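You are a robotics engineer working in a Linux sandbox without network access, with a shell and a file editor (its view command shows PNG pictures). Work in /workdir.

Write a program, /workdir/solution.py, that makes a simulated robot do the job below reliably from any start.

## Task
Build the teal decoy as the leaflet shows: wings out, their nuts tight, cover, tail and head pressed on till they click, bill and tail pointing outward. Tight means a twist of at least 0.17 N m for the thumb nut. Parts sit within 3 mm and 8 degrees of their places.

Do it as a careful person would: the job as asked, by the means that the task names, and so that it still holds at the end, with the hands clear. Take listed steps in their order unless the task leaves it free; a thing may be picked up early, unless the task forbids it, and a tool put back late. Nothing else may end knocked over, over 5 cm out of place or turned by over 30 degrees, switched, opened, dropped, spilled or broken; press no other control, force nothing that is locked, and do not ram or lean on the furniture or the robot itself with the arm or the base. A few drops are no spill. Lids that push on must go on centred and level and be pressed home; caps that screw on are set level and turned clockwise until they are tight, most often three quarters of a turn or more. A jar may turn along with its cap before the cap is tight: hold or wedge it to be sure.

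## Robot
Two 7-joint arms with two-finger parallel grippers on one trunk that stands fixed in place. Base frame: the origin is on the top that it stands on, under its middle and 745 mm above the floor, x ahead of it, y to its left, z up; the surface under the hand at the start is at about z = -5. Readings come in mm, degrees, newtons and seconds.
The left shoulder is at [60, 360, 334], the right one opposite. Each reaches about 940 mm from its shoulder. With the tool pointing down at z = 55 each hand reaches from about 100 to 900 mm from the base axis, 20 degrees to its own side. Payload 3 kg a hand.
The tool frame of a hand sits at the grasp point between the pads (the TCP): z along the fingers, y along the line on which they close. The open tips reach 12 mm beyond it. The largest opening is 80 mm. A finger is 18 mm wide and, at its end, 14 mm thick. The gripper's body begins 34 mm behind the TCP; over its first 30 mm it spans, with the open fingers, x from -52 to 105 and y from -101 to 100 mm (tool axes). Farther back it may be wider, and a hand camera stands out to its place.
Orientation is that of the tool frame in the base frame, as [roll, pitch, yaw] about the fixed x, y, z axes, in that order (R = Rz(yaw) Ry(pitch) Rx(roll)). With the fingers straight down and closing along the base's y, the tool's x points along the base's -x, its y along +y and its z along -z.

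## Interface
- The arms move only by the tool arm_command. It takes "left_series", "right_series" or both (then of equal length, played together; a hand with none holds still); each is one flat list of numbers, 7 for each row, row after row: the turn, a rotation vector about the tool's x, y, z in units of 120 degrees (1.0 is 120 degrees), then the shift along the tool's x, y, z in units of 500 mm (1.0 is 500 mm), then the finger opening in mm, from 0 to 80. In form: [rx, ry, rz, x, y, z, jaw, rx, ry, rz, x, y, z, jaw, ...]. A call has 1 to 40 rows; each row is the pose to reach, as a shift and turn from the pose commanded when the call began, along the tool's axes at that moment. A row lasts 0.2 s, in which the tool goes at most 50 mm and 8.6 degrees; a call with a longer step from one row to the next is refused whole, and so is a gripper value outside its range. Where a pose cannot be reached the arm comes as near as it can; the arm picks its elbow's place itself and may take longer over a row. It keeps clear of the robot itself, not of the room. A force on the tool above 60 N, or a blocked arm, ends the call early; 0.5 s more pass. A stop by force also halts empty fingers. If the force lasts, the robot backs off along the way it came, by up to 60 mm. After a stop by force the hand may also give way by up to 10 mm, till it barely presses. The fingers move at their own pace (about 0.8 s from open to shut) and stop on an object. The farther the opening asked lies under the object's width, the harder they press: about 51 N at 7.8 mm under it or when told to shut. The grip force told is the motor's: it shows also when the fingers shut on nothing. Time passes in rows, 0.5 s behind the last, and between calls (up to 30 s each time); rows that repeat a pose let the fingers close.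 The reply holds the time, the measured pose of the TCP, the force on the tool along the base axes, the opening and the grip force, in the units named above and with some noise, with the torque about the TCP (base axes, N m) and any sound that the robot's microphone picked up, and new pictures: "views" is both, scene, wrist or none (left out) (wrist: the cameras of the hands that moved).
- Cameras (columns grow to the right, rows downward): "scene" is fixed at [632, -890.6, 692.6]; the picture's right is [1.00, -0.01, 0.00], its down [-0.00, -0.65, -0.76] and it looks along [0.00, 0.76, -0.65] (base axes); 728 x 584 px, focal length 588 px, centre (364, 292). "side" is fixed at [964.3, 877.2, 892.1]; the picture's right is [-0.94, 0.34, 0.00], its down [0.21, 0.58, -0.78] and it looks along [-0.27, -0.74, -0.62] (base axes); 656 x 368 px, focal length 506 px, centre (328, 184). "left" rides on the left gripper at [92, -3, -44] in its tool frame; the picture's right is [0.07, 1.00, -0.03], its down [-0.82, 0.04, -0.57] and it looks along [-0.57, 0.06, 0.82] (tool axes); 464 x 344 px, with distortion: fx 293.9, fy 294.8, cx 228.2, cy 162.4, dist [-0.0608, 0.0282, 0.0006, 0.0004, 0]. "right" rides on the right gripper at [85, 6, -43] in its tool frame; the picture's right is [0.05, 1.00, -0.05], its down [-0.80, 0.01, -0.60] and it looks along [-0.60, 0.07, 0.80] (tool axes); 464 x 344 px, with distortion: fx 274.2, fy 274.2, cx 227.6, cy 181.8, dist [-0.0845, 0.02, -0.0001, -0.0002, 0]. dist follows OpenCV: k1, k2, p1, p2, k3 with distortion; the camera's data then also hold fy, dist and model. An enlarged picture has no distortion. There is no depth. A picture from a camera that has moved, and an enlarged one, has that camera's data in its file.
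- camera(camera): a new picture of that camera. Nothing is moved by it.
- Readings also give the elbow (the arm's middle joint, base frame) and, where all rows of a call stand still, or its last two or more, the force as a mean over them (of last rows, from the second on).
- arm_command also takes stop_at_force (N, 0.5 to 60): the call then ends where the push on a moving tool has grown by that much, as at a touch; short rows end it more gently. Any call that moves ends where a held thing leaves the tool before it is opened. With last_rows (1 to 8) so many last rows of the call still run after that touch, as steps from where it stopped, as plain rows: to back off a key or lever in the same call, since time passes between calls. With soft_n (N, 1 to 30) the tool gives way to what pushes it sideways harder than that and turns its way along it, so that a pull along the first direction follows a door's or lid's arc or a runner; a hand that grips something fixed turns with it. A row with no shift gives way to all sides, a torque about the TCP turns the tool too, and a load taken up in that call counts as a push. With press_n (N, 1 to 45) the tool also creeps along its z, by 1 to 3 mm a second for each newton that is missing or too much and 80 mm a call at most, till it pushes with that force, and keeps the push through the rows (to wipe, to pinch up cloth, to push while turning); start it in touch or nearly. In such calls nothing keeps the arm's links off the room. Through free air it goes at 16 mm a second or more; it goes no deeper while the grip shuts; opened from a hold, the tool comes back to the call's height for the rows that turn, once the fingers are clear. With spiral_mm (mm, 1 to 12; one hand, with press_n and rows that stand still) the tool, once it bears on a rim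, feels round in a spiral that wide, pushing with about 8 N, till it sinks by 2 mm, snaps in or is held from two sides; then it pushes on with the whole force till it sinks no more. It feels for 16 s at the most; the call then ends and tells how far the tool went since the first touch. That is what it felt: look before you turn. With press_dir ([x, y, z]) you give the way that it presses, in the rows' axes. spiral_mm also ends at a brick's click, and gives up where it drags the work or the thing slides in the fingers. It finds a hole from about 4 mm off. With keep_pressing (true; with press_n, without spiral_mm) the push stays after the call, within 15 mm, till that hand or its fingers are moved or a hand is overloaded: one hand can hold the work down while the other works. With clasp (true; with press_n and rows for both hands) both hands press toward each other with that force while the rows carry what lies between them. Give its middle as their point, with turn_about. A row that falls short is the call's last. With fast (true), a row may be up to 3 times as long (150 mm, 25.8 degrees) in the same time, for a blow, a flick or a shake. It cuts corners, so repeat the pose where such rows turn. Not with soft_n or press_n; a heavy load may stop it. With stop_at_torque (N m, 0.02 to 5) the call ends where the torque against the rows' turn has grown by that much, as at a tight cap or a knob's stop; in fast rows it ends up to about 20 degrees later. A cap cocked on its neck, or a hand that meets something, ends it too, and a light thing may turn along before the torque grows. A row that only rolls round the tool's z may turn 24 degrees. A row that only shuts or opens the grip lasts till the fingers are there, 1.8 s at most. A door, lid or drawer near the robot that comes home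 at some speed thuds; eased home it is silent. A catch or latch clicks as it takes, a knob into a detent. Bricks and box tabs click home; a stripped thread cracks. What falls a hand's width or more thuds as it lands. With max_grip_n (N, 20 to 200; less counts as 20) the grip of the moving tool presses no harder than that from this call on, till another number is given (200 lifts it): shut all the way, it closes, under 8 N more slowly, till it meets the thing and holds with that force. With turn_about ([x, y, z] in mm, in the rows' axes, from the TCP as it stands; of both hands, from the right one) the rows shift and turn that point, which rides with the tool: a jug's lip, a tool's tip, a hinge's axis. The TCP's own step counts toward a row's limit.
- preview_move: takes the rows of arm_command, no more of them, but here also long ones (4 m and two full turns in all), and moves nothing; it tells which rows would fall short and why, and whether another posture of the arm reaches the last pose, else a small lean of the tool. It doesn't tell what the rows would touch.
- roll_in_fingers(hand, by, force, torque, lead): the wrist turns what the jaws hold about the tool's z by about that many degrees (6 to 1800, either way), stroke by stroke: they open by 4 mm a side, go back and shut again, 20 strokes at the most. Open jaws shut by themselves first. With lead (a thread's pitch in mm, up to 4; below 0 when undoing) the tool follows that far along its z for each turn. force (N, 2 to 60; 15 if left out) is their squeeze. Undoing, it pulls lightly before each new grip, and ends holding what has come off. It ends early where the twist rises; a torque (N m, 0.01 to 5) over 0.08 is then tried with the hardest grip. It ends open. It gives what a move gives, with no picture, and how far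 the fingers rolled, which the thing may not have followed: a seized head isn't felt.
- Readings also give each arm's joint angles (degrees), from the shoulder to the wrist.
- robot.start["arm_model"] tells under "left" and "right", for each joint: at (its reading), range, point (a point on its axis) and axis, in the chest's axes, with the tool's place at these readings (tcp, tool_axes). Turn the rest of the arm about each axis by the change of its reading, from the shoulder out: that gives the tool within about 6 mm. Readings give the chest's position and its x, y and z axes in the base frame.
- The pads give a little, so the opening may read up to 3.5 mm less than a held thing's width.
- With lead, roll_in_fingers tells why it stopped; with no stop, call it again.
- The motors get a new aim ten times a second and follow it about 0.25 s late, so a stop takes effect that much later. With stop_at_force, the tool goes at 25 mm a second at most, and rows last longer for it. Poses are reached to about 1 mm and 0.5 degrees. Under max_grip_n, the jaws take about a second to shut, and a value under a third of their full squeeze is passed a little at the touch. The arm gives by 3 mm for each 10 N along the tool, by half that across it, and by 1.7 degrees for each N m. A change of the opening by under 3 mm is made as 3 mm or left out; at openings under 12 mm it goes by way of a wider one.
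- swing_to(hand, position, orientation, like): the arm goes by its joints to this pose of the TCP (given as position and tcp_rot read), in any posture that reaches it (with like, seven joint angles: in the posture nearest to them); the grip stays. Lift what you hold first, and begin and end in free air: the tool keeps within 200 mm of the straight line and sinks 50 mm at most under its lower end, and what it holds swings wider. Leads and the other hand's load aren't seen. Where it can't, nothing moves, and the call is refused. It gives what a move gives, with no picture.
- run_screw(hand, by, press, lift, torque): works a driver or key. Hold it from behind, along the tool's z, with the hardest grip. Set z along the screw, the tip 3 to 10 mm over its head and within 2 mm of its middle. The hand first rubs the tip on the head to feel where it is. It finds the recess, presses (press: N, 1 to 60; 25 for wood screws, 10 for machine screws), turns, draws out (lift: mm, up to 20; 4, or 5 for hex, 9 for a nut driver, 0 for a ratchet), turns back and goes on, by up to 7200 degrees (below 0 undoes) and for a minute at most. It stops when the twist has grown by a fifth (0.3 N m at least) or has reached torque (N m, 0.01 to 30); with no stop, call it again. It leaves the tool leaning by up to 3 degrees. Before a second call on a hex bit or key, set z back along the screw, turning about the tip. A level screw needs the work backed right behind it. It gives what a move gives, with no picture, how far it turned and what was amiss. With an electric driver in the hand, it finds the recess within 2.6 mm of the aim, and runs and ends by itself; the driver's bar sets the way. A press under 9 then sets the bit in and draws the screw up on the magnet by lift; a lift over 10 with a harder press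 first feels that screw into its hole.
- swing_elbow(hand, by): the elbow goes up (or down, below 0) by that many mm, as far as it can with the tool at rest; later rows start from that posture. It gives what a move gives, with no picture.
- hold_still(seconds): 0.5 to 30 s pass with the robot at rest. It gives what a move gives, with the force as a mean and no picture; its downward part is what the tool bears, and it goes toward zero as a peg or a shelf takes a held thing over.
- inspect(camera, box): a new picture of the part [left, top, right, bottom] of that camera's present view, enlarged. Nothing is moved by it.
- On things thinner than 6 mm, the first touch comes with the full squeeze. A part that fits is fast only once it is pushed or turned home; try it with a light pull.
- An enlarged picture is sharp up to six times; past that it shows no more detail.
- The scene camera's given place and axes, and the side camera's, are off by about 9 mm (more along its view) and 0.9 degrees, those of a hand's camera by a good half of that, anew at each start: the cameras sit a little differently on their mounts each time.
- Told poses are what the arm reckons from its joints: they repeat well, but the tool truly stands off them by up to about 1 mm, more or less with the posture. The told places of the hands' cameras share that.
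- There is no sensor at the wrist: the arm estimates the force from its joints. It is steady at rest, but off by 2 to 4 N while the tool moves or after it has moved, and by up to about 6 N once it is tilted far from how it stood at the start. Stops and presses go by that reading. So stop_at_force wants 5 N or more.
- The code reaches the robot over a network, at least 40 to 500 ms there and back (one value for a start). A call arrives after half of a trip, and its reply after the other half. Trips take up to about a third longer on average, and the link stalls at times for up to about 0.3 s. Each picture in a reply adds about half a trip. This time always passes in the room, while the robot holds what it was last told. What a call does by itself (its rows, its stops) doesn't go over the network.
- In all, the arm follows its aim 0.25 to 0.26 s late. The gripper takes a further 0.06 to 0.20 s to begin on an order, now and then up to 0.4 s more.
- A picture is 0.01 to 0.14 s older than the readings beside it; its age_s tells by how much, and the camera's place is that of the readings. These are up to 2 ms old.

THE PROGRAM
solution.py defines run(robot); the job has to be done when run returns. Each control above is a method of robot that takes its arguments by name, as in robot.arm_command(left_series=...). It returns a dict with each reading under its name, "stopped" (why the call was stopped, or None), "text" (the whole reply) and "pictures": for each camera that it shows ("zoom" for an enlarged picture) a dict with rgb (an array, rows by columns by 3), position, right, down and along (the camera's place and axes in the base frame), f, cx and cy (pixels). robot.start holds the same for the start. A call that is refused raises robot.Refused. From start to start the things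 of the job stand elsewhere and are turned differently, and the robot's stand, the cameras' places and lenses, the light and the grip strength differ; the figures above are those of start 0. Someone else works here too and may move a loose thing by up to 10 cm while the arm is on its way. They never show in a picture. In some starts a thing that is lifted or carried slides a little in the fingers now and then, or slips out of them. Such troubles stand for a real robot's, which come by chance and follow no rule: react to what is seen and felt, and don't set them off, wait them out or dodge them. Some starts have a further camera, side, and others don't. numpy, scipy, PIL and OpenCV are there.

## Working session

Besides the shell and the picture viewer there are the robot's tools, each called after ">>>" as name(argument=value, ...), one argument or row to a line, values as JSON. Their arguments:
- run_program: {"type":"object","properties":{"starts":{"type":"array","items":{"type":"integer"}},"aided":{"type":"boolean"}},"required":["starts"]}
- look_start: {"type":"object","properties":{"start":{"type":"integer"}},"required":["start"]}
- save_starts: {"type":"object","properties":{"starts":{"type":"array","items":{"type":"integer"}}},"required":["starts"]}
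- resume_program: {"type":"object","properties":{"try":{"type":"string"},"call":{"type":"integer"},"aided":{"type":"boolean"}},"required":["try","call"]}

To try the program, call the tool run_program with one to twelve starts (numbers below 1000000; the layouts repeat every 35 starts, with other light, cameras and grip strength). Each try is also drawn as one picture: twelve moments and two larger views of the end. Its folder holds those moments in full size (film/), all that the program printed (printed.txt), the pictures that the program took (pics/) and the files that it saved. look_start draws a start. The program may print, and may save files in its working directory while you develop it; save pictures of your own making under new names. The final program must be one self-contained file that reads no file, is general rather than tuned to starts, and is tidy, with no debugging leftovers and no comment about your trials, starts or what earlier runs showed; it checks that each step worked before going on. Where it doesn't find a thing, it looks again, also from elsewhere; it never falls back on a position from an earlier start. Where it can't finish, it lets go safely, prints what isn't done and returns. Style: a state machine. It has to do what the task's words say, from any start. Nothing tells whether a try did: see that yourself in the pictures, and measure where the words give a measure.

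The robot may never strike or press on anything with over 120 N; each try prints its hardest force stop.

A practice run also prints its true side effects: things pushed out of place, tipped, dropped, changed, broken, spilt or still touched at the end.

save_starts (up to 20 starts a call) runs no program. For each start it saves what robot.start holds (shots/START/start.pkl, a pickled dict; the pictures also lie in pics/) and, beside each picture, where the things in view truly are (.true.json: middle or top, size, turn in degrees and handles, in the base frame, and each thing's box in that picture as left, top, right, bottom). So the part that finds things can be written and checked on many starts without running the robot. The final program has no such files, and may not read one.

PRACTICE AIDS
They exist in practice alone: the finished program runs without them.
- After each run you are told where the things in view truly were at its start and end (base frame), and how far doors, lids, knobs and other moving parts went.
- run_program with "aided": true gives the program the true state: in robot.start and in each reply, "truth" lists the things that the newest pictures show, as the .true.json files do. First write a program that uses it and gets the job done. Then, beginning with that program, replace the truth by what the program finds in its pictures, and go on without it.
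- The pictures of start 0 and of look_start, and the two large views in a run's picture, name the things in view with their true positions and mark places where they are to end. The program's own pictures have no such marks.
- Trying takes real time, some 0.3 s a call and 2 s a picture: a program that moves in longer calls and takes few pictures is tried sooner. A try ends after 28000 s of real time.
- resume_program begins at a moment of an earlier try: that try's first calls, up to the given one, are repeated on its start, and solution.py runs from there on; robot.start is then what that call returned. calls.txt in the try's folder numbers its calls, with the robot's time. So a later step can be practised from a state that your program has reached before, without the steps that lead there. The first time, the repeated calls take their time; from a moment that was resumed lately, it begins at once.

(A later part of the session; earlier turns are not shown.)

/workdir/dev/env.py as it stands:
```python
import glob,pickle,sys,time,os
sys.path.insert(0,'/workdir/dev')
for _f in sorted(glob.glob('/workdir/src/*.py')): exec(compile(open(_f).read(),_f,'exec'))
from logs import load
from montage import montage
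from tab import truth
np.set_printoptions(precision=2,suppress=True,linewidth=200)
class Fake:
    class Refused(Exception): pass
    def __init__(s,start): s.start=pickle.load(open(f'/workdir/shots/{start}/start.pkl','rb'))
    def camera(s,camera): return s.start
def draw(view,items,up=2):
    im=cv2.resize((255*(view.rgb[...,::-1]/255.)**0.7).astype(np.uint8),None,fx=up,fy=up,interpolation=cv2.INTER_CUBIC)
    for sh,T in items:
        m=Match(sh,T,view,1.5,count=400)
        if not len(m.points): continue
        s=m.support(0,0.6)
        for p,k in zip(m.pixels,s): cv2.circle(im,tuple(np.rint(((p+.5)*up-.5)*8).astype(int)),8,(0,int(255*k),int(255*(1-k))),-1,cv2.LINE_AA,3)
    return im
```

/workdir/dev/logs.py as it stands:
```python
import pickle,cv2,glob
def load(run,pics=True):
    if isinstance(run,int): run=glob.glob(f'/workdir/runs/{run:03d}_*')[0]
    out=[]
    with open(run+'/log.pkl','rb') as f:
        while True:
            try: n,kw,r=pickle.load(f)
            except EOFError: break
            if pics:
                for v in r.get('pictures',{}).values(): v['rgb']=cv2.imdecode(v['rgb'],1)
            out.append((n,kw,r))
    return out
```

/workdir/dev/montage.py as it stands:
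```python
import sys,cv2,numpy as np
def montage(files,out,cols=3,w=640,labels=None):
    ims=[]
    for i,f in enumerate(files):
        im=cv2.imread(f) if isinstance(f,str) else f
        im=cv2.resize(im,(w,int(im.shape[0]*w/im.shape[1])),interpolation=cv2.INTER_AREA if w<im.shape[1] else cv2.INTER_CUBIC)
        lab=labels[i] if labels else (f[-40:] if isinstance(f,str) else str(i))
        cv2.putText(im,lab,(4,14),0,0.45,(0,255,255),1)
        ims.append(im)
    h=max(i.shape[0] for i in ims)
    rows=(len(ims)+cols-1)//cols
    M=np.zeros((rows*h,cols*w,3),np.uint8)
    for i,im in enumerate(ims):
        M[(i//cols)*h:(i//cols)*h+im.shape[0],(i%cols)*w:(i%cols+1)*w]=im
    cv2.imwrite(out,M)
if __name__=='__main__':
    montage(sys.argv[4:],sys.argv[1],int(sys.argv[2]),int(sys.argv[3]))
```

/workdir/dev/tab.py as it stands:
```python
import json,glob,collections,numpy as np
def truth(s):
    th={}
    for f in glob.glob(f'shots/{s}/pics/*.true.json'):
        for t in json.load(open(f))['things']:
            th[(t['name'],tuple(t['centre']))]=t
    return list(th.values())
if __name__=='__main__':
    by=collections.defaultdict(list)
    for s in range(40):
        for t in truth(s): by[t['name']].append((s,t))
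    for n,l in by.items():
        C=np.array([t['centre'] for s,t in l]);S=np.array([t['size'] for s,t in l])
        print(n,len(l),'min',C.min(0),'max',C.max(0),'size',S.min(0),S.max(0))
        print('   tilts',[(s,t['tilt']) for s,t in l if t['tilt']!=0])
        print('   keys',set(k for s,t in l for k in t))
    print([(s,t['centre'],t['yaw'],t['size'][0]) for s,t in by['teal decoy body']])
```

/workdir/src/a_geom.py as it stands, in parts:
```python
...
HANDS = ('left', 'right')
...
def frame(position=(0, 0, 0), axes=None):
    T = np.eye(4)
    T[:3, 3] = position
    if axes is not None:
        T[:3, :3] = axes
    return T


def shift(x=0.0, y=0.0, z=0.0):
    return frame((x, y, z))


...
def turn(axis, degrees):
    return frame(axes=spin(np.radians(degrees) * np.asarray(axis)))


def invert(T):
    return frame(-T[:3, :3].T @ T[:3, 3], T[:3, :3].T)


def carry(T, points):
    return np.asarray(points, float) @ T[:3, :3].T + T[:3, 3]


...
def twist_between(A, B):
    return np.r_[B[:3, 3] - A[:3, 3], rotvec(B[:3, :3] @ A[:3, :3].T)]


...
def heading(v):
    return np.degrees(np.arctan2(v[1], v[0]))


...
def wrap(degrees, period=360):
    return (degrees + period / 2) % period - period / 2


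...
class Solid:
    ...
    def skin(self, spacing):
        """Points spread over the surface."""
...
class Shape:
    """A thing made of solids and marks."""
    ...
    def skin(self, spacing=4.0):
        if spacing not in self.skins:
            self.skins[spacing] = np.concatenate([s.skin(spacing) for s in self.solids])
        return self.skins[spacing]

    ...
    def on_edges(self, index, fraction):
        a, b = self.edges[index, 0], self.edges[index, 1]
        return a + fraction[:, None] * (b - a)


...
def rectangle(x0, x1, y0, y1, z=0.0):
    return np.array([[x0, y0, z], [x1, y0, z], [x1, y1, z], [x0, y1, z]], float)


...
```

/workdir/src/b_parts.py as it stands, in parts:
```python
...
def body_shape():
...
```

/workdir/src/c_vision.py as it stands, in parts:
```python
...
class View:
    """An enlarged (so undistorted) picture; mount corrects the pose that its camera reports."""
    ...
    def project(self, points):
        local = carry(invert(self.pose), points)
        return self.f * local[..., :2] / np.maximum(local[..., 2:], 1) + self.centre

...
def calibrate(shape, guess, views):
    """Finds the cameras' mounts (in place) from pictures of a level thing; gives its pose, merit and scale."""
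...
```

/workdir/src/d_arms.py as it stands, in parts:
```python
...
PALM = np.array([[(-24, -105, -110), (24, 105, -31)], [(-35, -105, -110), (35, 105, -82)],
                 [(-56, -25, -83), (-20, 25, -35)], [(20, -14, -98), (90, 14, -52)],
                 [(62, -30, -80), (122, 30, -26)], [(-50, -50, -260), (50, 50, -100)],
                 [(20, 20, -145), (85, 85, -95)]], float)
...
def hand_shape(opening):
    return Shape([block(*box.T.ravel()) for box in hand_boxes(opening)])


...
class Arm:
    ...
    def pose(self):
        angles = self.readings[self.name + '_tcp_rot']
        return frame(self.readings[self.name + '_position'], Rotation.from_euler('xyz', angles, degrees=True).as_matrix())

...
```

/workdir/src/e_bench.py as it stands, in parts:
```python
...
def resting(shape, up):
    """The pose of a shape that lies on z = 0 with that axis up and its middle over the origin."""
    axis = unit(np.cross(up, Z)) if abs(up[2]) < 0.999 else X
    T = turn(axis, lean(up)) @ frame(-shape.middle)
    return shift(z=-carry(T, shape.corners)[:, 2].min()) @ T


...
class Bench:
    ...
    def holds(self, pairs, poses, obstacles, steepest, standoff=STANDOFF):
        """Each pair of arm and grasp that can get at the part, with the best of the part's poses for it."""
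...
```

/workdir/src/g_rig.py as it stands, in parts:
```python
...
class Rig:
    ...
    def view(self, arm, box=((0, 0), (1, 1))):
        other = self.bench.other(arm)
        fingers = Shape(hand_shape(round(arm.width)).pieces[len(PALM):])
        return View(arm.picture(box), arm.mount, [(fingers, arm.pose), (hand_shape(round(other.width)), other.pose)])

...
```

View /workdir/tmp/m1.png

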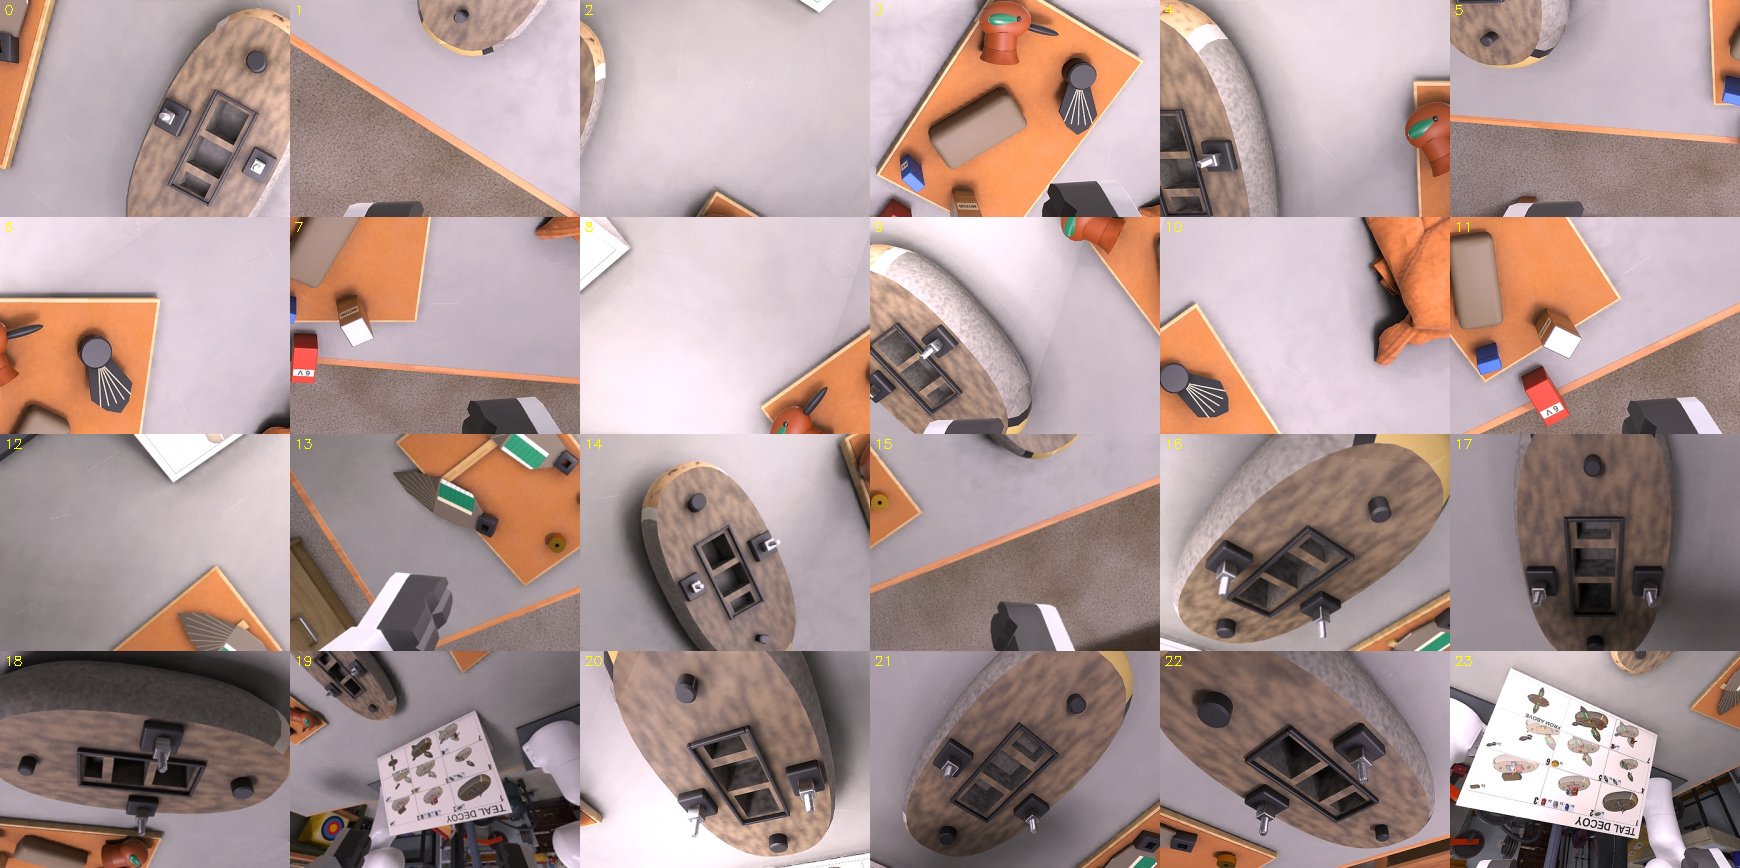

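>>> run_program(
  starts=[4,7,8,12,14,20,22,30],
  aided=true,
)

```text
start 4: the program ran to its end; ended at 145 s after 64 calls; force stops 0; side effects: none; picture: runs/012_start4/film.png
truly, at the start (base frame, mm): teal decoy body middle [501.0, 40.0, 45.0], turned -44.0 degrees; decoy battery pack middle [693.0, 247.0, 37.0], turned -31.0 degrees; wing motor middle [618.0, 388.0, 32.0], turned 81.0 degrees; remote receiver middle [745.0, 326.0, 10.0], turned 104.0 degrees; decoy wing middle [392.0, -356.0, 13.0], turned 69.0 degrees; decoy wing middle [451.0, -212.0, 15.0], turned 77.0 degrees; back cover middle [596.0, 323.0, 21.0], turned 14.0 degrees; thumb nut middle [620.0, -220.0, 15.0], turned -139.0 degrees; thumb nut middle [529.0, -286.0, 15.0], turned -89.0 degrees; decoy tail middle [483.0, 351.0, 24.0], turned 116.0 degrees; decoy head middle [553.0, 236.0, 41.0], turned -172.0 degrees; orange parts board middle [586.0, 305.0, 3.0], turned 96.0 degrees; wing board middle [488.0, -273.0, 5.0], turned 79.0 degrees
truly, at the end (base frame, mm): teal decoy body middle [501.0, 40.0, 45.0], turned -44.0 degrees; decoy battery pack middle [693.0, 247.0, 37.0], turned -31.0 degrees; wing motor middle [618.0, 388.0, 32.0], turned 81.0 degrees; remote receiver middle [745.0, 326.0, 10.0], turned 104.0 degrees; decoy wing middle [392.0, -356.0, 13.0], turned 69.0 degrees; decoy wing middle [451.0, -212.0, 15.0], turned 77.0 degrees; back cover middle [596.0, 323.0, 21.0], turned 14.0 degrees; thumb nut middle [620.0, -220.0, 15.0], turned -139.0 degrees; thumb nut middle [529.0, -286.0, 15.0], turned -89.0 degrees; decoy tail middle [483.0, 351.0, 24.0], turned 116.0 degrees; decoy head middle [553.0, 236.0, 41.0], turned -172.0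 degrees; wing board middle [488.0, -273.0, 5.0], turned 79.0 degrees
BODY left 51 62 [ -2.6  -0.7  33.1 146.   37.2  21.2 -83.1]
LEAF left 63 64 [  -0.6  -13.3   19.9  120.4   22.9   83.3 -136.8]
real time 104 cpu 3 calls 64

start 7: the program ran to its end; ended at 123 s after 62 calls; force stops 0; side effects: none; picture: runs/012_start7/film.png
truly, at the start (base frame, mm): teal decoy body middle [602.0, -20.0, 44.0], turned 19.0 degrees; decoy battery pack middle [629.0, 192.0, 35.0], turned 80.0 degrees; wing motor middle [675.0, 326.0, 29.0], turned 118.0 degrees; remote receiver middle [581.0, 355.0, 25.0], turned 165.0 degrees; decoy wing middle [546.0, -305.0, 15.0], turned -80.0 degrees; decoy wing middle [573.0, -199.0, 14.0], turned 70.0 degrees; back cover middle [514.0, 144.0, 14.0], turned 11.0 degrees; thumb nut middle [754.0, -247.0, 3.0], turned 166.0 degrees; thumb nut middle [666.0, -297.0, 15.0], turned -1.0 degrees; decoy tail middle [456.0, 312.0, 22.0], turned 58.0 degrees; decoy head middle [467.0, 236.0, 25.0], turned -17.0 degrees; orange parts board middle [548.0, 269.0, 1.0], turned 80.0 degrees; wing board middle [583.0, -268.0, 5.0], turned 83.0 degrees
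truly, at the end (base frame, mm): teal decoy body middle [602.0, -20.0, 44.0], turned 19.0 degrees; decoy battery pack middle [629.0, 192.0, 35.0], turned 80.0 degrees; wing motor middle [675.0, 326.0, 29.0], turned 118.0 degrees; remote receiver middle [581.0, 355.0, 25.0], turned 165.0 degrees; decoy wing middle [546.0, -305.0, 15.0], turned -80.0 degrees; decoy wing middle [573.0, -199.0, 14.0], turned 70.0 degrees; back cover middle [514.0, 144.0, 14.0], turned 11.0 degrees; thumb nut middle [754.0, -247.0, 3.0], turned 166.0 degrees; thumb nut middle [666.0, -297.0, 15.0], turned -1.0 degrees; decoy tail middle [456.0, 312.0, 22.0], turned 58.0 degrees; decoy head middle [467.0, 236.0, 25.0], turned -17.0 degrees; wing board middle [583.0, -268.0, 5.0], turned 83.0 degrees; orange parts board middle [548.0, 269.0, 1.0], turned 80.0 degrees
BODY left 47 60 [   5.7   50.3   32.7   68.8  -13.6   79.9 -126.2]
LEAF left 61 62 [ -17.3  -13.7   36.3  118.8   18.    86.3 -137.7]
real time 95 cpu 3 calls 62

start 8: the program ran to its end; ended at 134 s after 66 calls; force stops 0; side effects: none; picture: runs/012_start8/film.png
truly, at the start (base frame, mm): teal decoy body middle [668.0, 52.0, 47.0], turned -94.0 degrees; decoy battery pack middle [691.0, 421.0, 39.0], turned 59.0 degrees; wing motor middle [773.0, 387.0, 14.0], turned -76.0 degrees; remote receiver middle [680.0, 214.0, 15.0], turned 86.0 degrees; decoy wing middle [546.0, -309.0, 17.0], turned 120.0 degrees; decoy wing middle [513.0, -197.0, 16.0], turned 93.0 degrees; back cover middle [594.0, 328.0, 22.0], turned 118.0 degrees; thumb nut middle [709.0, -166.0, 5.0], turned 24.0 degrees; thumb nut middle [698.0, -242.0, 5.0], turned -43.0 degrees; decoy tail middle [501.0, 387.0,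 26.0], turned 55.0 degrees; decoy head middle [525.0, 210.0, 16.0], turned -112.0 degrees; orange parts board middle [574.0, 343.0, 4.0], turned 91.0 degrees; wing board middle [546.0, -265.0, 7.0], turned 99.0 degrees
truly, at the end (base frame, mm): teal decoy body middle [668.0, 52.0, 47.0], turned -94.0 degrees; decoy battery pack middle [691.0, 421.0, 39.0], turned 59.0 degrees; wing motor middle [773.0, 387.0, 14.0], turned -76.0 degrees; remote receiver middle [680.0, 214.0, 15.0], turned 86.0 degrees; decoy wing middle [546.0, -309.0, 17.0], turned 120.0 degrees; decoy wing middle [513.0, -197.0, 16.0], turned 93.0 degrees; back cover middle [594.0, 328.0, 22.0], turned 118.0 degrees; thumb nut middle [709.0, -166.0, 5.0], turned 24.0 degrees; thumb nut middle [698.0, -242.0, 5.0], turned -43.0 degrees; decoy tail middle [501.0, 387.0, 26.0], turned 55.0 degrees; decoy head middle [525.0, 210.0, 16.0], turned -112.0 degrees; wing board middle [546.0, -265.0, 7.0], turned 99.0 degrees; decoy leaflet middle [196.0, -1.0, 130.0], turned 97.0 degrees
BODY left 51 64 [   3.7   57.1   30.1   53.8  -12.2   86.1 -135.5]
LEAF left 65 66 [ -17.9  -15.    36.   119.    22.1   85.9 -139.2]
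real time 100 cpu 3 calls 66

start 12: the program ran to its end; ended at 150 s after 66 calls; force stops 0; side effects: none; picture: runs/012_start12/film.png
truly, at the start (base frame, mm): teal decoy body middle [590.0, 81.0, 49.0], turned 96.0 degrees; decoy battery pack middle [640.0, 303.0, 40.0], turned 65.0 degrees; wing motor middle [547.0, 443.0, 35.0], turned -153.0 degrees; remote receiver middle [689.0, 391.0, 18.0], turned 167.0 degrees; decoy wing middle [619.0, -297.0, 13.0], turned -161.0 degrees; decoy wing middle [563.0, -136.0, 18.0], turned -87.0 degrees; back cover middle [558.0, 342.0, 24.0], turned -42.0 degrees; thumb nut middle [723.0, -159.0, 18.0], turned -100.0 degrees; thumb nut middle [738.0, -320.0, 12.0], turned 7.0 degrees; decoy tail middle [443.0, 396.0, 27.0], turned 155.0 degrees; decoy head middle [475.0, 314.0, 44.0], turned 89.0 degrees; orange parts board middle [548.0, 364.0, 6.0], turned 99.0 degrees; wing board middle [607.0, -206.0, 8.0], turned 98.0 degrees
truly, at the end (base frame, mm): teal decoy body middle [590.0, 81.0, 49.0], turned 96.0 degrees; decoy battery pack middle [640.0, 303.0, 40.0], turned 65.0 degrees; wing motor middle [547.0, 443.0, 35.0], turned -153.0 degrees; remote receiver middle [689.0, 391.0, 18.0], turned 167.0 degrees; decoy wing middle [619.0, -297.0, 13.0], turned -161.0 degrees; decoy wing middle [563.0, -136.0, 18.0], turned -87.0 degrees; back cover middle [558.0, 342.0, 24.0], turned -42.0 degrees; thumb nut middle [723.0, -159.0, 18.0], turned -100.0 degrees; thumb nut middle [738.0, -320.0, 12.0], turned 7.0 degrees; decoy tail middle [443.0, 396.0, 27.0], turned 155.0 degrees; decoy head middle [475.0, 314.0, 44.0], turned 89.0 degrees
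BODY left 51 64 [ -2.5   7.4  23.8 135.6  11.7  29.7 -45. ]
LEAF left 65 66 [   1.5  -11.3   21.4  119.2   12.6   80.6 -127.2]
real time 111 cpu 3 calls 66

start 14: the program ran to its end; ended at 116 s after 63 calls; force stops 0; side effects: none; picture: runs/012_start14/film.png
truly, at the start (base frame, mm): teal decoy body middle [493.0, 81.0, 41.0], turned -106.0 degrees; decoy battery pack middle [625.0, 495.0, 33.0], turned -122.0 degrees; wing motor middle [670.0, 287.0, 15.0], turned -27.0 degrees; remote receiver middle [708.0, 422.0, -1.0], turned 96.0 degrees; decoy wing middle [508.0, -136.0, 13.0], turned -88.0 degrees; decoy wing middle [711.0, -62.0, -3.0], turned -178.0 degrees; back cover middle [555.0, 392.0, 17.0], turned -74.0 degrees; thumb nut middle [702.0, -279.0, 0.0], turned -35.0 degrees; thumb nut middle [662.0, -161.0, 13.0], turned 162.0 degrees; decoy tail middle [427.0, 443.0, 20.0], turned 159.0 degrees; decoy head middle [486.0, 331.0, 24.0], turned 86.0 degrees; wing board middle [569.0, -173.0, 2.0], turned 107.0 degrees; orange parts board middle [545.0, 403.0, -1.0], turned 100.0 degrees
truly, at the end (base frame, mm): teal decoy body middle [493.0, 81.0, 41.0], turned -106.0 degrees; decoy battery pack middle [625.0, 495.0, 33.0], turned -122.0 degrees; wing motor middle [670.0, 287.0, 15.0], turned -27.0 degrees; remote receiver middle [708.0, 422.0, -1.0], turned 96.0 degrees; decoy wing middle [508.0, -136.0, 13.0], turned -88.0 degrees; decoy wing middle [711.0, -62.0, -3.0], turned -178.0 degrees; back cover middle [555.0, 392.0, 17.0], turned -74.0 degrees; thumb nut middle [702.0, -279.0, 0.0], turned -35.0 degrees; thumb nut middle [662.0, -161.0, 13.0], turned 162.0 degrees; decoy tail middle [427.0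, 443.0, 20.0], turned 159.0 degrees; decoy head middle [486.0, 331.0, 24.0], turned 86.0 degrees; decoy leaflet middle [198.0, 51.0, 125.0], turned 87.0 degrees
BODY left 50 61 [ -7.2  -3.5  31.5 147.5  35.   29.  -82.2]
LEAF left 62 63 [  -2.3  -11.7   22.7  118.4   18.8   84.1 -130.4]
real time 89 cpu 3 calls 63

start 20: the program ran to its end; ended at 143 s after 66 calls; force stops 0; side effects: none; picture: runs/012_start20/film.png
truly, at the start (base frame, mm): teal decoy body middle [627.0, 53.0, 39.0], turned 95.0 degrees; decoy battery pack middle [628.0, 327.0, 31.0], turned 179.0 degrees; wing motor middle [580.0, 450.0, 25.0], turned 132.0 degrees; remote receiver middle [575.0, 258.0, 20.0], turned 143.0 degrees; decoy wing middle [527.0, -234.0, 8.0], turned -74.0 degrees; decoy wing middle [680.0, -153.0, 2.0], turned -71.0 degrees; back cover middle [529.0, 367.0, 14.0], turned -99.0 degrees; thumb nut middle [640.0, -277.0, 9.0], turned 164.0 degrees; thumb nut middle [536.0, -163.0, 9.0], turned -125.0 degrees; decoy tail middle [427.0, 435.0, 18.0], turned 18.0 degrees; decoy head middle [433.0, 259.0, 19.0], turned -55.0 degrees; orange parts board middle [526.0, 358.0, -4.0], turned 87.0 degrees; wing board middle [567.0, -196.0, -2.0], turned 84.0 degrees; decoy leaflet middle [194.0, -8.0, 123.0], turned 91.0 degrees
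truly, at the end (base frame, mm): teal decoy body middle [627.0, 53.0, 39.0], turned 95.0 degrees; decoy battery pack middle [628.0, 327.0, 31.0], turned 179.0 degrees; wing motor middle [580.0, 450.0, 25.0], turned 132.0 degrees; remote receiver middle [575.0, 258.0, 20.0], turned 143.0 degrees; decoy wing middle [527.0, -234.0, 8.0], turned -74.0 degrees; decoy wing middle [680.0, -153.0, 2.0], turned -71.0 degrees; back cover middle [529.0, 367.0, 14.0], turned -99.0 degrees; thumb nut middle [640.0, -277.0, 9.0], turned 164.0 degrees; thumb nut middle [536.0, -163.0, 9.0], turned -125.0 degrees; decoy tail middle [427.0, 435.0, 18.0], turned 18.0 degrees; decoy head middle [433.0, 259.0, 19.0], turned -55.0 degrees
BODY left 51 64 [ -3.7  11.6  28.7 133.9  12.4  18.6 -52.5]
LEAF left 65 66 [  -8.6  -14.7   25.6  120.2   22.7   86.1 -143.2]
real time 106 cpu 3 calls 66

start 22: the program ran to its end; ended at 133 s after 64 calls; force stops 0; side effects: none; picture: runs/012_start22/film.png
truly, at the start (base frame, mm): teal decoy body middle [555.0, 21.0, 43.0], turned -168.0 degrees; decoy battery pack middle [634.0, 384.0, 34.0], turned 13.0 degrees; wing motor middle [689.0, 492.0, 11.0], turned -88.0 degrees; remote receiver middle [549.0, 461.0, 23.0], turned -123.0 degrees; decoy wing middle [546.0, -301.0, 14.0], turned 105.0 degrees; decoy wing middle [561.0, -188.0, 14.0], turned -121.0 degrees; back cover middle [542.0, 379.0, 17.0], turned -50.0 degrees; thumb nut middle [696.0, -280.0, 14.0], turned 88.0 degrees; thumb nut middle [687.0, -166.0, 14.0], turned 159.0 degrees; decoy tail middle [381.0, 406.0, 21.0], turned 65.0 degrees; decoy head middle [525.0, 212.0, 13.0], turned -147.0 degrees; wing board middle [590.0, -220.0,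 4.0], turned 91.0 degrees; orange parts board middle [509.0, 376.0, 0.0], turned 111.0 degrees
truly, at the end (base frame, mm): teal decoy body middle [555.0, 21.0, 43.0], turned -168.0 degrees; decoy battery pack middle [634.0, 384.0, 34.0], turned 13.0 degrees; wing motor middle [689.0, 492.0, 11.0], turned -88.0 degrees; remote receiver middle [549.0, 461.0, 23.0], turned -123.0 degrees; decoy wing middle [546.0, -301.0, 14.0], turned 105.0 degrees; decoy wing middle [561.0, -188.0, 14.0], turned -121.0 degrees; back cover middle [542.0, 379.0, 17.0], turned -50.0 degrees; thumb nut middle [696.0, -280.0, 14.0], turned 88.0 degrees; thumb nut middle [687.0, -166.0, 14.0], turned 159.0 degrees; decoy tail middle [381.0, 406.0, 21.0], turned 65.0 degrees; decoy head middle [525.0, 212.0, 13.0], turned -147.0 degrees
BODY left 50 62 [  8.7   4.5  26.2 142.9   7.3  16.5 -15. ]
LEAF left 63 64 [  11.   -12.7   10.5  120.4   13.9   84.9 -134.7]
real time 98 cpu 3 calls 64

start 30: the program ran to its end; ended at 128 s after 62 calls; force stops 0; side effects: none; picture: runs/012_start30/film.png
truly, at the start (base frame, mm): teal decoy body middle [687.0, -40.0, 46.0], turned -87.0 degrees; decoy battery pack middle [634.0, 213.0, 39.0], turned 39.0 degrees; wing motor middle [696.0, 303.0, 33.0], turned -104.0 degrees; remote receiver middle [692.0, 377.0, 29.0], turned -67.0 degrees; decoy wing middle [510.0, -381.0, 19.0], turned 105.0 degrees; decoy wing middle [497.0, -281.0, 19.0], turned 107.0 degrees; back cover middle [613.0, 317.0, 23.0], turned 74.0 degrees; thumb nut middle [643.0, -232.0, 19.0], turned -155.0 degrees; thumb nut middle [626.0, -330.0, 19.0], turned 169.0 degrees; decoy tail middle [518.0, 355.0, 26.0], turned -142.0 degrees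; decoy head middle [537.0, 191.0, 21.0], turned -20.0 degrees; wing board middle [537.0, -317.0, 9.0], turned 102.0 degrees; orange parts board middle [592.0, 303.0, 6.0], turned 79.0 degrees; decoy leaflet middle [208.0, -19.0, 132.0], turned 77.0 degrees
truly, at the end (base frame, mm): teal decoy body middle [687.0, -40.0, 46.0], turned -87.0 degrees; decoy battery pack middle [634.0, 213.0, 39.0], turned 39.0 degrees; wing motor middle [696.0, 303.0, 33.0], turned -104.0 degrees; remote receiver middle [692.0, 377.0, 29.0], turned -67.0 degrees; decoy wing middle [510.0, -381.0, 19.0], turned 105.0 degrees; decoy wing middle [497.0, -281.0, 19.0], turned 107.0 degrees; back cover middle [613.0, 317.0, 23.0], turned 74.0 degrees; thumb nut middle [643.0, -232.0, 19.0], turned -155.0 degrees; thumb nut middle [626.0, -330.0, 19.0], turned 169.0 degrees; decoy tail middle [518.0, 355.0, 26.0], turned -142.0 degrees; decoy head middle [537.0, 191.0, 21.0], turned -20.0 degrees; wing board middle [537.0, -317.0, 9.0], turned 102.0 degrees; decoy leaflet middle [208.0, -19.0, 132.0], turned 77.0 degrees; orange parts board middle [592.0, 303.0, 6.0], turned 79.0 degrees
BODY left 47 60 [  3.7  41.   25.4  85.2  -3.   54.2 -70.9]
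LEAF left 61 62 [ -12.   -12.4   33.3  119.1   16.8   81.8 -129.2]
real time 96 cpu 3 calls 62
```

```bash
cd /workdir && cat > src/f_find.py <<'E'


# ---------------------------------------------------------------- finding things on the table

CELL, CORNER, CELLS = 2.0, np.array([200.0, -660.0]), np.array([370, 660])
DIRECTIONS = 12


class Chart:
    """What views from above show on level planes over the table: edges, by their direction, and hues."""

    def __init__(self, views, table):
        self.views, self.table, self.layers = views, table, {}
        self.sheets = [self.sheet(view) for view in views]

    def sheet(self, view):
        """A view laid flat on the table; its channels are the edge directions and, last, what it covers."""
        x, y = (np.arange(2 * n) * CELL / 2 + c - CELL / 4 for n, c in zip(CELLS, CORNER))
        back = invert(view.pose)[:3]
        lens = np.array([[view.f, 0, view.centre[0]], [0, view.f, view.centre[1]], [0, 0, 1]])
        H = lens @ back @ [[CELL / 2, 0, x[0]], [0, CELL / 2, y[0]], [0, 0, self.table], [0, 0, 1]]
        clear = np.pad(np.ones(view.size[::-1] - 6, np.uint8), 3)
        for shape, T in view.blockers[:1]:
            for solid in shape.solids:
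                outline = np.clip(view.project(carry(T, solid.rings.reshape(-1, 3))), -3000, 3000)
                cv2.fillConvexPoly(clear, cv2.convexHull(outline.astype(np.int32)), 0)
        covered = cv2.warpPerspective(clear, H, (len(x), len(y)), flags=cv2.WARP_INVERSE_MAP)[::2, ::2]
        left, top, width, height = cv2.boundingRect(covered)
        covered = covered[top:top + height, left:left + width].astype(np.float32)
        flat = cv2.warpPerspective(np.sqrt(view.smooth + 10), H @ [[1, 0, 2 * left], [0, 1, 2 * top], [0, 0, 1]],
                                   (2 * width, 2 * height), flags=cv2.WARP_INVERSE_MAP | cv2.INTER_LINEAR,
                                   borderMode=cv2.BORDER_REPLICATE)
        rise = cv2.Sobel(flat, cv2.CV_32F, 1, 0, scale=0.125) + 1j * cv2.Sobel(flat, cv2.CV_32F, 0, 1, scale=0.125)
        doubled = (rise ** 2).sum(-1)
        strength = abs(doubled) / (abs(doubled) + 0.06)
        channels = []
        for k in range(DIRECTIONS):
            edges = strength * (0.5 - 0.5 * np.cos(np.angle(doubled) - np.float32(2 * np.pi * k / DIRECTIONS))) ** 10
            edges = cv2.resize(cv2.dilate(edges, np.ones((3, 3))), (width, height), interpolation=cv2.INTER_AREA)
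            channels.append(cv2.GaussianBlur(edges, (0, 0), 0.6) * covered)
        return view.pose[:3, 3], (left, top), channels + [covered]

    def layer(self, z):
        """The edges that the views agree on at a height, 0 to 100 for each direction and cell."""
        if z not in self.layers:
            total = np.zeros((DIRECTIONS + 1, *CELLS[::-1]), np.float32)
            for eye, corner, channels in self.sheets:
                shrink = (eye[2] - z) / (eye[2] - self.table)
                under = (eye[:2] - CORNER) / CELL
                offset = under + shrink * (corner - under)
                left, top = np.maximum(offset.astype(int), 0)
                window = total[:, top:top + channels[0].shape[0], left:left + channels[0].shape[1]]
                for part, channel in zip(window, channels):
                    part += cv2.warpAffine(channel, np.c_[shrink * np.eye(2), offset - (left, top)], part.shape[::-1])
            self.layers[z] = (100 * total[:-1] / (total[-1] + 0.4)).astype(np.int16)
        return self.layers[z]

    def guesses(self, shape, ups, levels, allowed, count=5):
        """The resting poses at which most of a shape's outline lies on edges, within the allowed cells."""
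        found = []
        for up, level in itertools.product(ups, levels):
            rest = shift(z=level) @ resting(shape, up)
            index, fraction, _, _ = shape.outline(carry(invert(rest), 3000 * Z), 40 + int(shape.radius / 2))
            points = carry(rest, shape.on_edges(index, fraction))
            angles = heading((carry(rest, shape.on_edges(index, fraction + 0.1)) - points).T)
            layers = [self.layer(z) for z in 4 * np.rint(points[:, 2] / 4)]
            rim = int(np.linalg.norm(points[:, :2], axis=1).max() / CELL) + 1
            width, height = CELLS - 2 * rim
            for yaw in np.linspace(0, 360, min(3 * rim, 120), endpoint=False):
                cells = np.rint(carry(turn(Z, yaw), points)[:, :2] / CELL).astype(int) + rim
                directions = np.rint((angles + yaw) * DIRECTIONS / 180).astype(int) % DIRECTIONS
                total = np.zeros((height, width), np.int16)
                for layer, k, (i, j) in zip(layers, directions, cells):
                    total += layer[k, j:j + height, i:i + width]
                _, best, _, cell = cv2.minMaxLoc(total * allowed[rim:-rim, rim:-rim])
                found.append((best / len(points), shift(*CORNER + CELL * np.add(cell, rim)) @ turn(Z, yaw) @ rest))
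        kept, marks = [], shape.skin(8)[::1 + len(shape.skin(8)) // 150]
        for score, T in sorted(found, key=lambda f: -f[0])[:150]:
            if len(kept) < count and all(cdist(carry(T, marks), carry(K, shape.skin())).min(1).max() > 7 for _, K in kept):
                kept.append((score, T))
        return kept
E
cat > dev/sv.py <<'E'
from env import *
def survey_data(run):
    L=load(run); S=L[0][2]; rd=dict(S); M={h:np.eye(4) for h in HANDS}; V=[]
    for n,kw,r in L[1:]:
        rd.update(r)
        if n=='inspect':
            h=kw['camera']; T=frame(rd[h+'_position'],Rotation.from_euler('xyz',rd[h+'_tcp_rot'],degrees=True).as_matrix())
            v=View(r['pictures']['zoom'],M[h],[(Shape(hand_shape(round(rd[h+'_width'])).pieces[len(PALM):]),T)]); v.hand=h; V.append(v)
    return S,M,V
RUNS=sorted(glob.glob('/workdir/runs/01[12]_*'))
KEY={'battery':'battery','motor':'motor','receiver':'receiver','cover':'cover','wing':'decoy wing','nut':'nut','tail':'tail','head':'head'}
def nearest(S,name,c):
    return min([t for t in S['truth'] if KEY[name.split()[-1]] in t['name']],key=lambda t:np.linalg.norm(c-t['centre']))
E
cat > dev/t7.py <<'E'
from sv import *
cal={}
for run in RUNS:
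    S,M,V=survey_data(run); t0=time.time(); ch=Chart(V[:24],-5); t1=time.time(); hull=body_shape()
    G=ch.guesses(hull,[Z],range(-20,11,6),np.ones(CELLS[::-1],bool),3); t2=time.time()
    b=S['truth'][0]; print(run[-7:],'%.1f %.1f'%(t1-t0,t2-t1),[('%.0f'%s,np.round(T[:3,3]-[*b['centre'][:2],b['foot_top_z'][0]+64.5]),round(wrap(heading(T[:3,0])-b['yaw']))) for s,T in G])
    T,m,k=calibrate(hull,G[0][1],V[24:29]+V[30:35]); print('    cal %.2f k %.3f (%.3f)'%(m,k,b['size'][0]/270),T[:3,3]-[*b['centre'][:2],b['foot_top_z'][0]+64.5*k],[twist_between(np.eye(4),m)*[1,1,1,57,57,57] for m in M.values()],'%.1f'%(time.time()-t2))
    cal[run]=(T,k,M)
pickle.dump(cal,open('tmp/cal2.pkl','wb'))
E
python3 dev/t7.py
```

```text
_start2 0.5 2.6 [('50', array([-0., -5.,  5.]), 2), ('50', array([-0., -7., -1.]), -1), ('47', array([ 0., -7., -1.]), 176)]
    cal 0.69 k 1.010 (1.004) [ 0.64 -0.23 -1.86] [array([3.04, 2.08, 3.51, 0.33, 0.22, 0.11]), array([ 3.37, -6.98, -2.97,  0.63, -0.13, -0.31])] 0.7
_start3 0.5 2.5 [('61', array([-2., -2., -6.]), -1), ('56', array([-2.,  0.,  0.]), 2), ('56', array([ -0.,  -4., -12.]), 2)]
    cal 0.65 k 0.963 (0.967) [ 0.01 -1.1  -0.24] [array([-2.59, -0.13,  3.7 , -0.27,  0.05, -0.15]), array([-0.97,  2.02, -5.7 ,  0.28, -0.32,  0.29])] 0.8
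start12 0.4 2.6 [('59', array([ 2.,  2., -2.]), 0), ('56', array([-0.,  2.,  4.]), -3), ('53', array([ 0.,  4., -2.]), 180)]
    cal 0.70 k 1.043 (1.019) [ 0.08  0.72 -1.37] [array([-1.29,  0.62, -3.58,  0.41, -0.02,  0.26]), array([ 1.78,  1.35,  2.37,  0.05,  0.14, -0.17])] 0.8
start14 0.5 2.6 [('57', array([-5., -4., -7.]), 1), ('55', array([-5.,  0., -1.]), 4), ('53', array([-3., -2., -1.]), -2)]
    cal 0.65 k 0.987 (1.000) [-0.68 -1.35 -0.15] [array([ 2.25,  2.47,  2.94, -0.1 , -0.12, -0.76]), array([ 0.32, -1.11, -2.12, -0.15, -0.36,  0.23])] 0.8
start20 0.4 2.4 [('49', array([ -5.,   2., -10.]), 1), ('44', array([-7., -0., -4.]), -2), ('44', array([ -5.,   4., -10.]), -5)]
    cal 0.65 k 0.979 (1.019) [-0.67 -0.34  2.43] [array([ 4.67,  0.95, -4.97, -0.42, -0.49, -0.49]), array([-3.18, -0.92,  4.4 ,  0.46, -0.14, -0.08])] 0.8
start22 0.5 2.7 [('53', array([-4., -1., -2.]), 0), ('51', array([ 4., -1., -2.]), 3), ('50', array([ 0., -1., -8.]), -3)]
    cal 0.67 k 1.006 (1.000) [-1.18  0.53 -0.09] [array([-3.72, -2.1 , -0.65,  0.47,  0.37,  0.37]), array([ 5.59,  1.35,  1.48,  0.1 , -0.11,  0.14])] 0.8
start30 0.5 2.6 [('62', array([-1.,  1., -8.]), 0), ('59', array([  1.,   1., -14.]), 3), ('57', array([  1.,   1., -14.]), -3)]
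    cal 0.65 k 0.948 (0.963) [ 0.7  -1.02 -0.1 ] [array([ 2.54,  1.04, -4.35, -0.31, -0.26,  0.01]), array([2.1 , 5.21, 4.52, 0.36, 0.03, 0.16])] 0.8
_start4 0.5 2.6 [('64', array([-0., -3.,  1.]), 2), ('60', array([-0., -3.,  7.]), -1), ('57', array([-2., -5., -5.]), 2)]
    cal 0.65 k 1.017 (1.000) [ 0.38 -0.97 -2.12] [array([-0.13,  2.58,  1.75,  0.13,  0.19, -0.02]), array([-0.7 , -0.7 , -0.08,  0.04,  0.16, -0.17])] 0.8
_start7 0.4 2.6 [('62', array([-1.,  0., -3.]), 2), ('56', array([ 1.,  0., -9.]), -4), ('55', array([-1., -0., -3.]), 179)]
    cal 0.65 k 0.988 (0.996) [-0.04  1.26  0.39] [array([-0.79,  2.36,  2.86, -0.08,  0.13, -0.43]), array([-2.74, -1.41, -4.78, -0.1 ,  0.02,  0.26])] 0.8
_start8 0.5 2.6 [('53', array([-2.,  3.,  1.]), 1), ('53', array([-4.,  5.,  7.]), -2), ('52', array([-6.,  9., 13.]), -2)]
    cal 0.73 k 1.050 (1.033) [-0.2  -0.99 -0.96] [array([-3.78,  0.2 , -0.11,  0.18,  0.04,  0.03]), array([ 0.29,  1.36, -0.36, -0.25,  0.54,  0.11])] 0.8
```

```bash
cd /workdir && cat > dev/t8.py <<'E'
from sv import *
cal=pickle.load(open('tmp/cal2.pkl','rb')); hull=body_shape()
for run in RUNS:
    S,M,V=survey_data(run); b=S['truth'][0]; T0=cal[run][0]
    W=[v for v in V[:24] if v.holds(v.project(carry(T0,rectangle(-50,50,-25,25)))).all()]
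    T,m,k=calibrate(hull,T0,V[24:29]+V[30:35]+W); print(run[-7:],len(W),'cal %.2f k %.3f (%.3f)'%(m,k,b['size'][0]/270),carry(T,[-.94,0,0])-[*b['centre'][:2],b['foot_top_z'][0]+64.5*k],[twist_between(np.eye(4),m)*[1,1,1,57,57,57] for m in M.values()])
    cal[run]=(T,k,M)
pickle.dump(cal,open('tmp/cal2.pkl','wb'))
E
python3 dev/t8.py
```

```text
_start2 3 cal 0.70 k 1.003 (1.004) [-0.27 -0.24 -1.17] [array([2.8 , 2.02, 5.1 , 0.28, 0.28, 0.04]), array([ 3.36, -6.81, -1.46,  0.65, -0.15, -0.41])]
_start3 2 cal 0.65 k 0.969 (0.967) [ 0.11 -0.18 -0.62] [array([-2.67, -0.13,  2.12, -0.29,  0.07, -0.16]), array([-1.02,  1.95, -7.24,  0.24, -0.3 ,  0.27])]
start12 1 cal 0.70 k 1.027 (1.019) [ 0.18 -0.24 -0.25] [array([-1.54,  0.65,  0.16,  0.42,  0.05,  0.18]), array([ 1.42,  1.37,  5.99,  0.07,  0.22, -0.26])]
start14 1 cal 0.66 k 1.000 (1.000) [-0.4  -0.47 -1.17] [array([ 1.76,  2.4 ,  0.13, -0.1 ,  0.01, -0.93]), array([-0.02, -1.08, -5.03, -0.11, -0.28,  0.02])]
start20 1 cal 0.65 k 1.020 (1.019) [-0.64 -1.25 -0.44] [array([  4.83,   0.65, -14.7 ,  -0.5 ,  -0.48,  -0.58]), array([-3.55, -1.  , -4.92,  0.45, -0.08, -0.15])]
start22 2 cal 0.67 k 1.006 (1.000) [-0.3   0.72 -0.06] [array([-3.34, -1.9 , -0.7 ,  0.52,  0.28,  0.52]), array([ 5.7 ,  1.29,  1.54,  0.07, -0.12,  0.31])]
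start30 2 cal 0.65 k 0.962 (0.963) [ 0.64 -0.12 -1.17] [array([ 2.99,  1.05, -7.93, -0.32, -0.36,  0.14]), array([ 2.58,  5.19,  1.07,  0.33, -0.09,  0.3 ])]
_start4 2 cal 0.65 k 1.002 (1.000) [-0.34 -0.31 -1.05] [array([-0.06,  2.67,  5.01,  0.16,  0.17,  0.08]), array([-0.51, -0.7 ,  3.28,  0.02,  0.13, -0.06])]
_start7 0 cal 0.65 k 0.988 (0.996) [-0.92  0.94  0.39] [array([-0.79,  2.36,  2.85, -0.08,  0.13, -0.43]), array([-2.75, -1.41, -4.77, -0.1 ,  0.02,  0.25])]
_start8 1 cal 0.73 k 1.037 (1.033) [-0.14 -0.03 -0.02] [array([-3.48,  0.19,  2.8 ,  0.17, -0.02,  0.04]), array([ 0.35,  1.4 ,  2.56, -0.24,  0.52,  0.13])]
```

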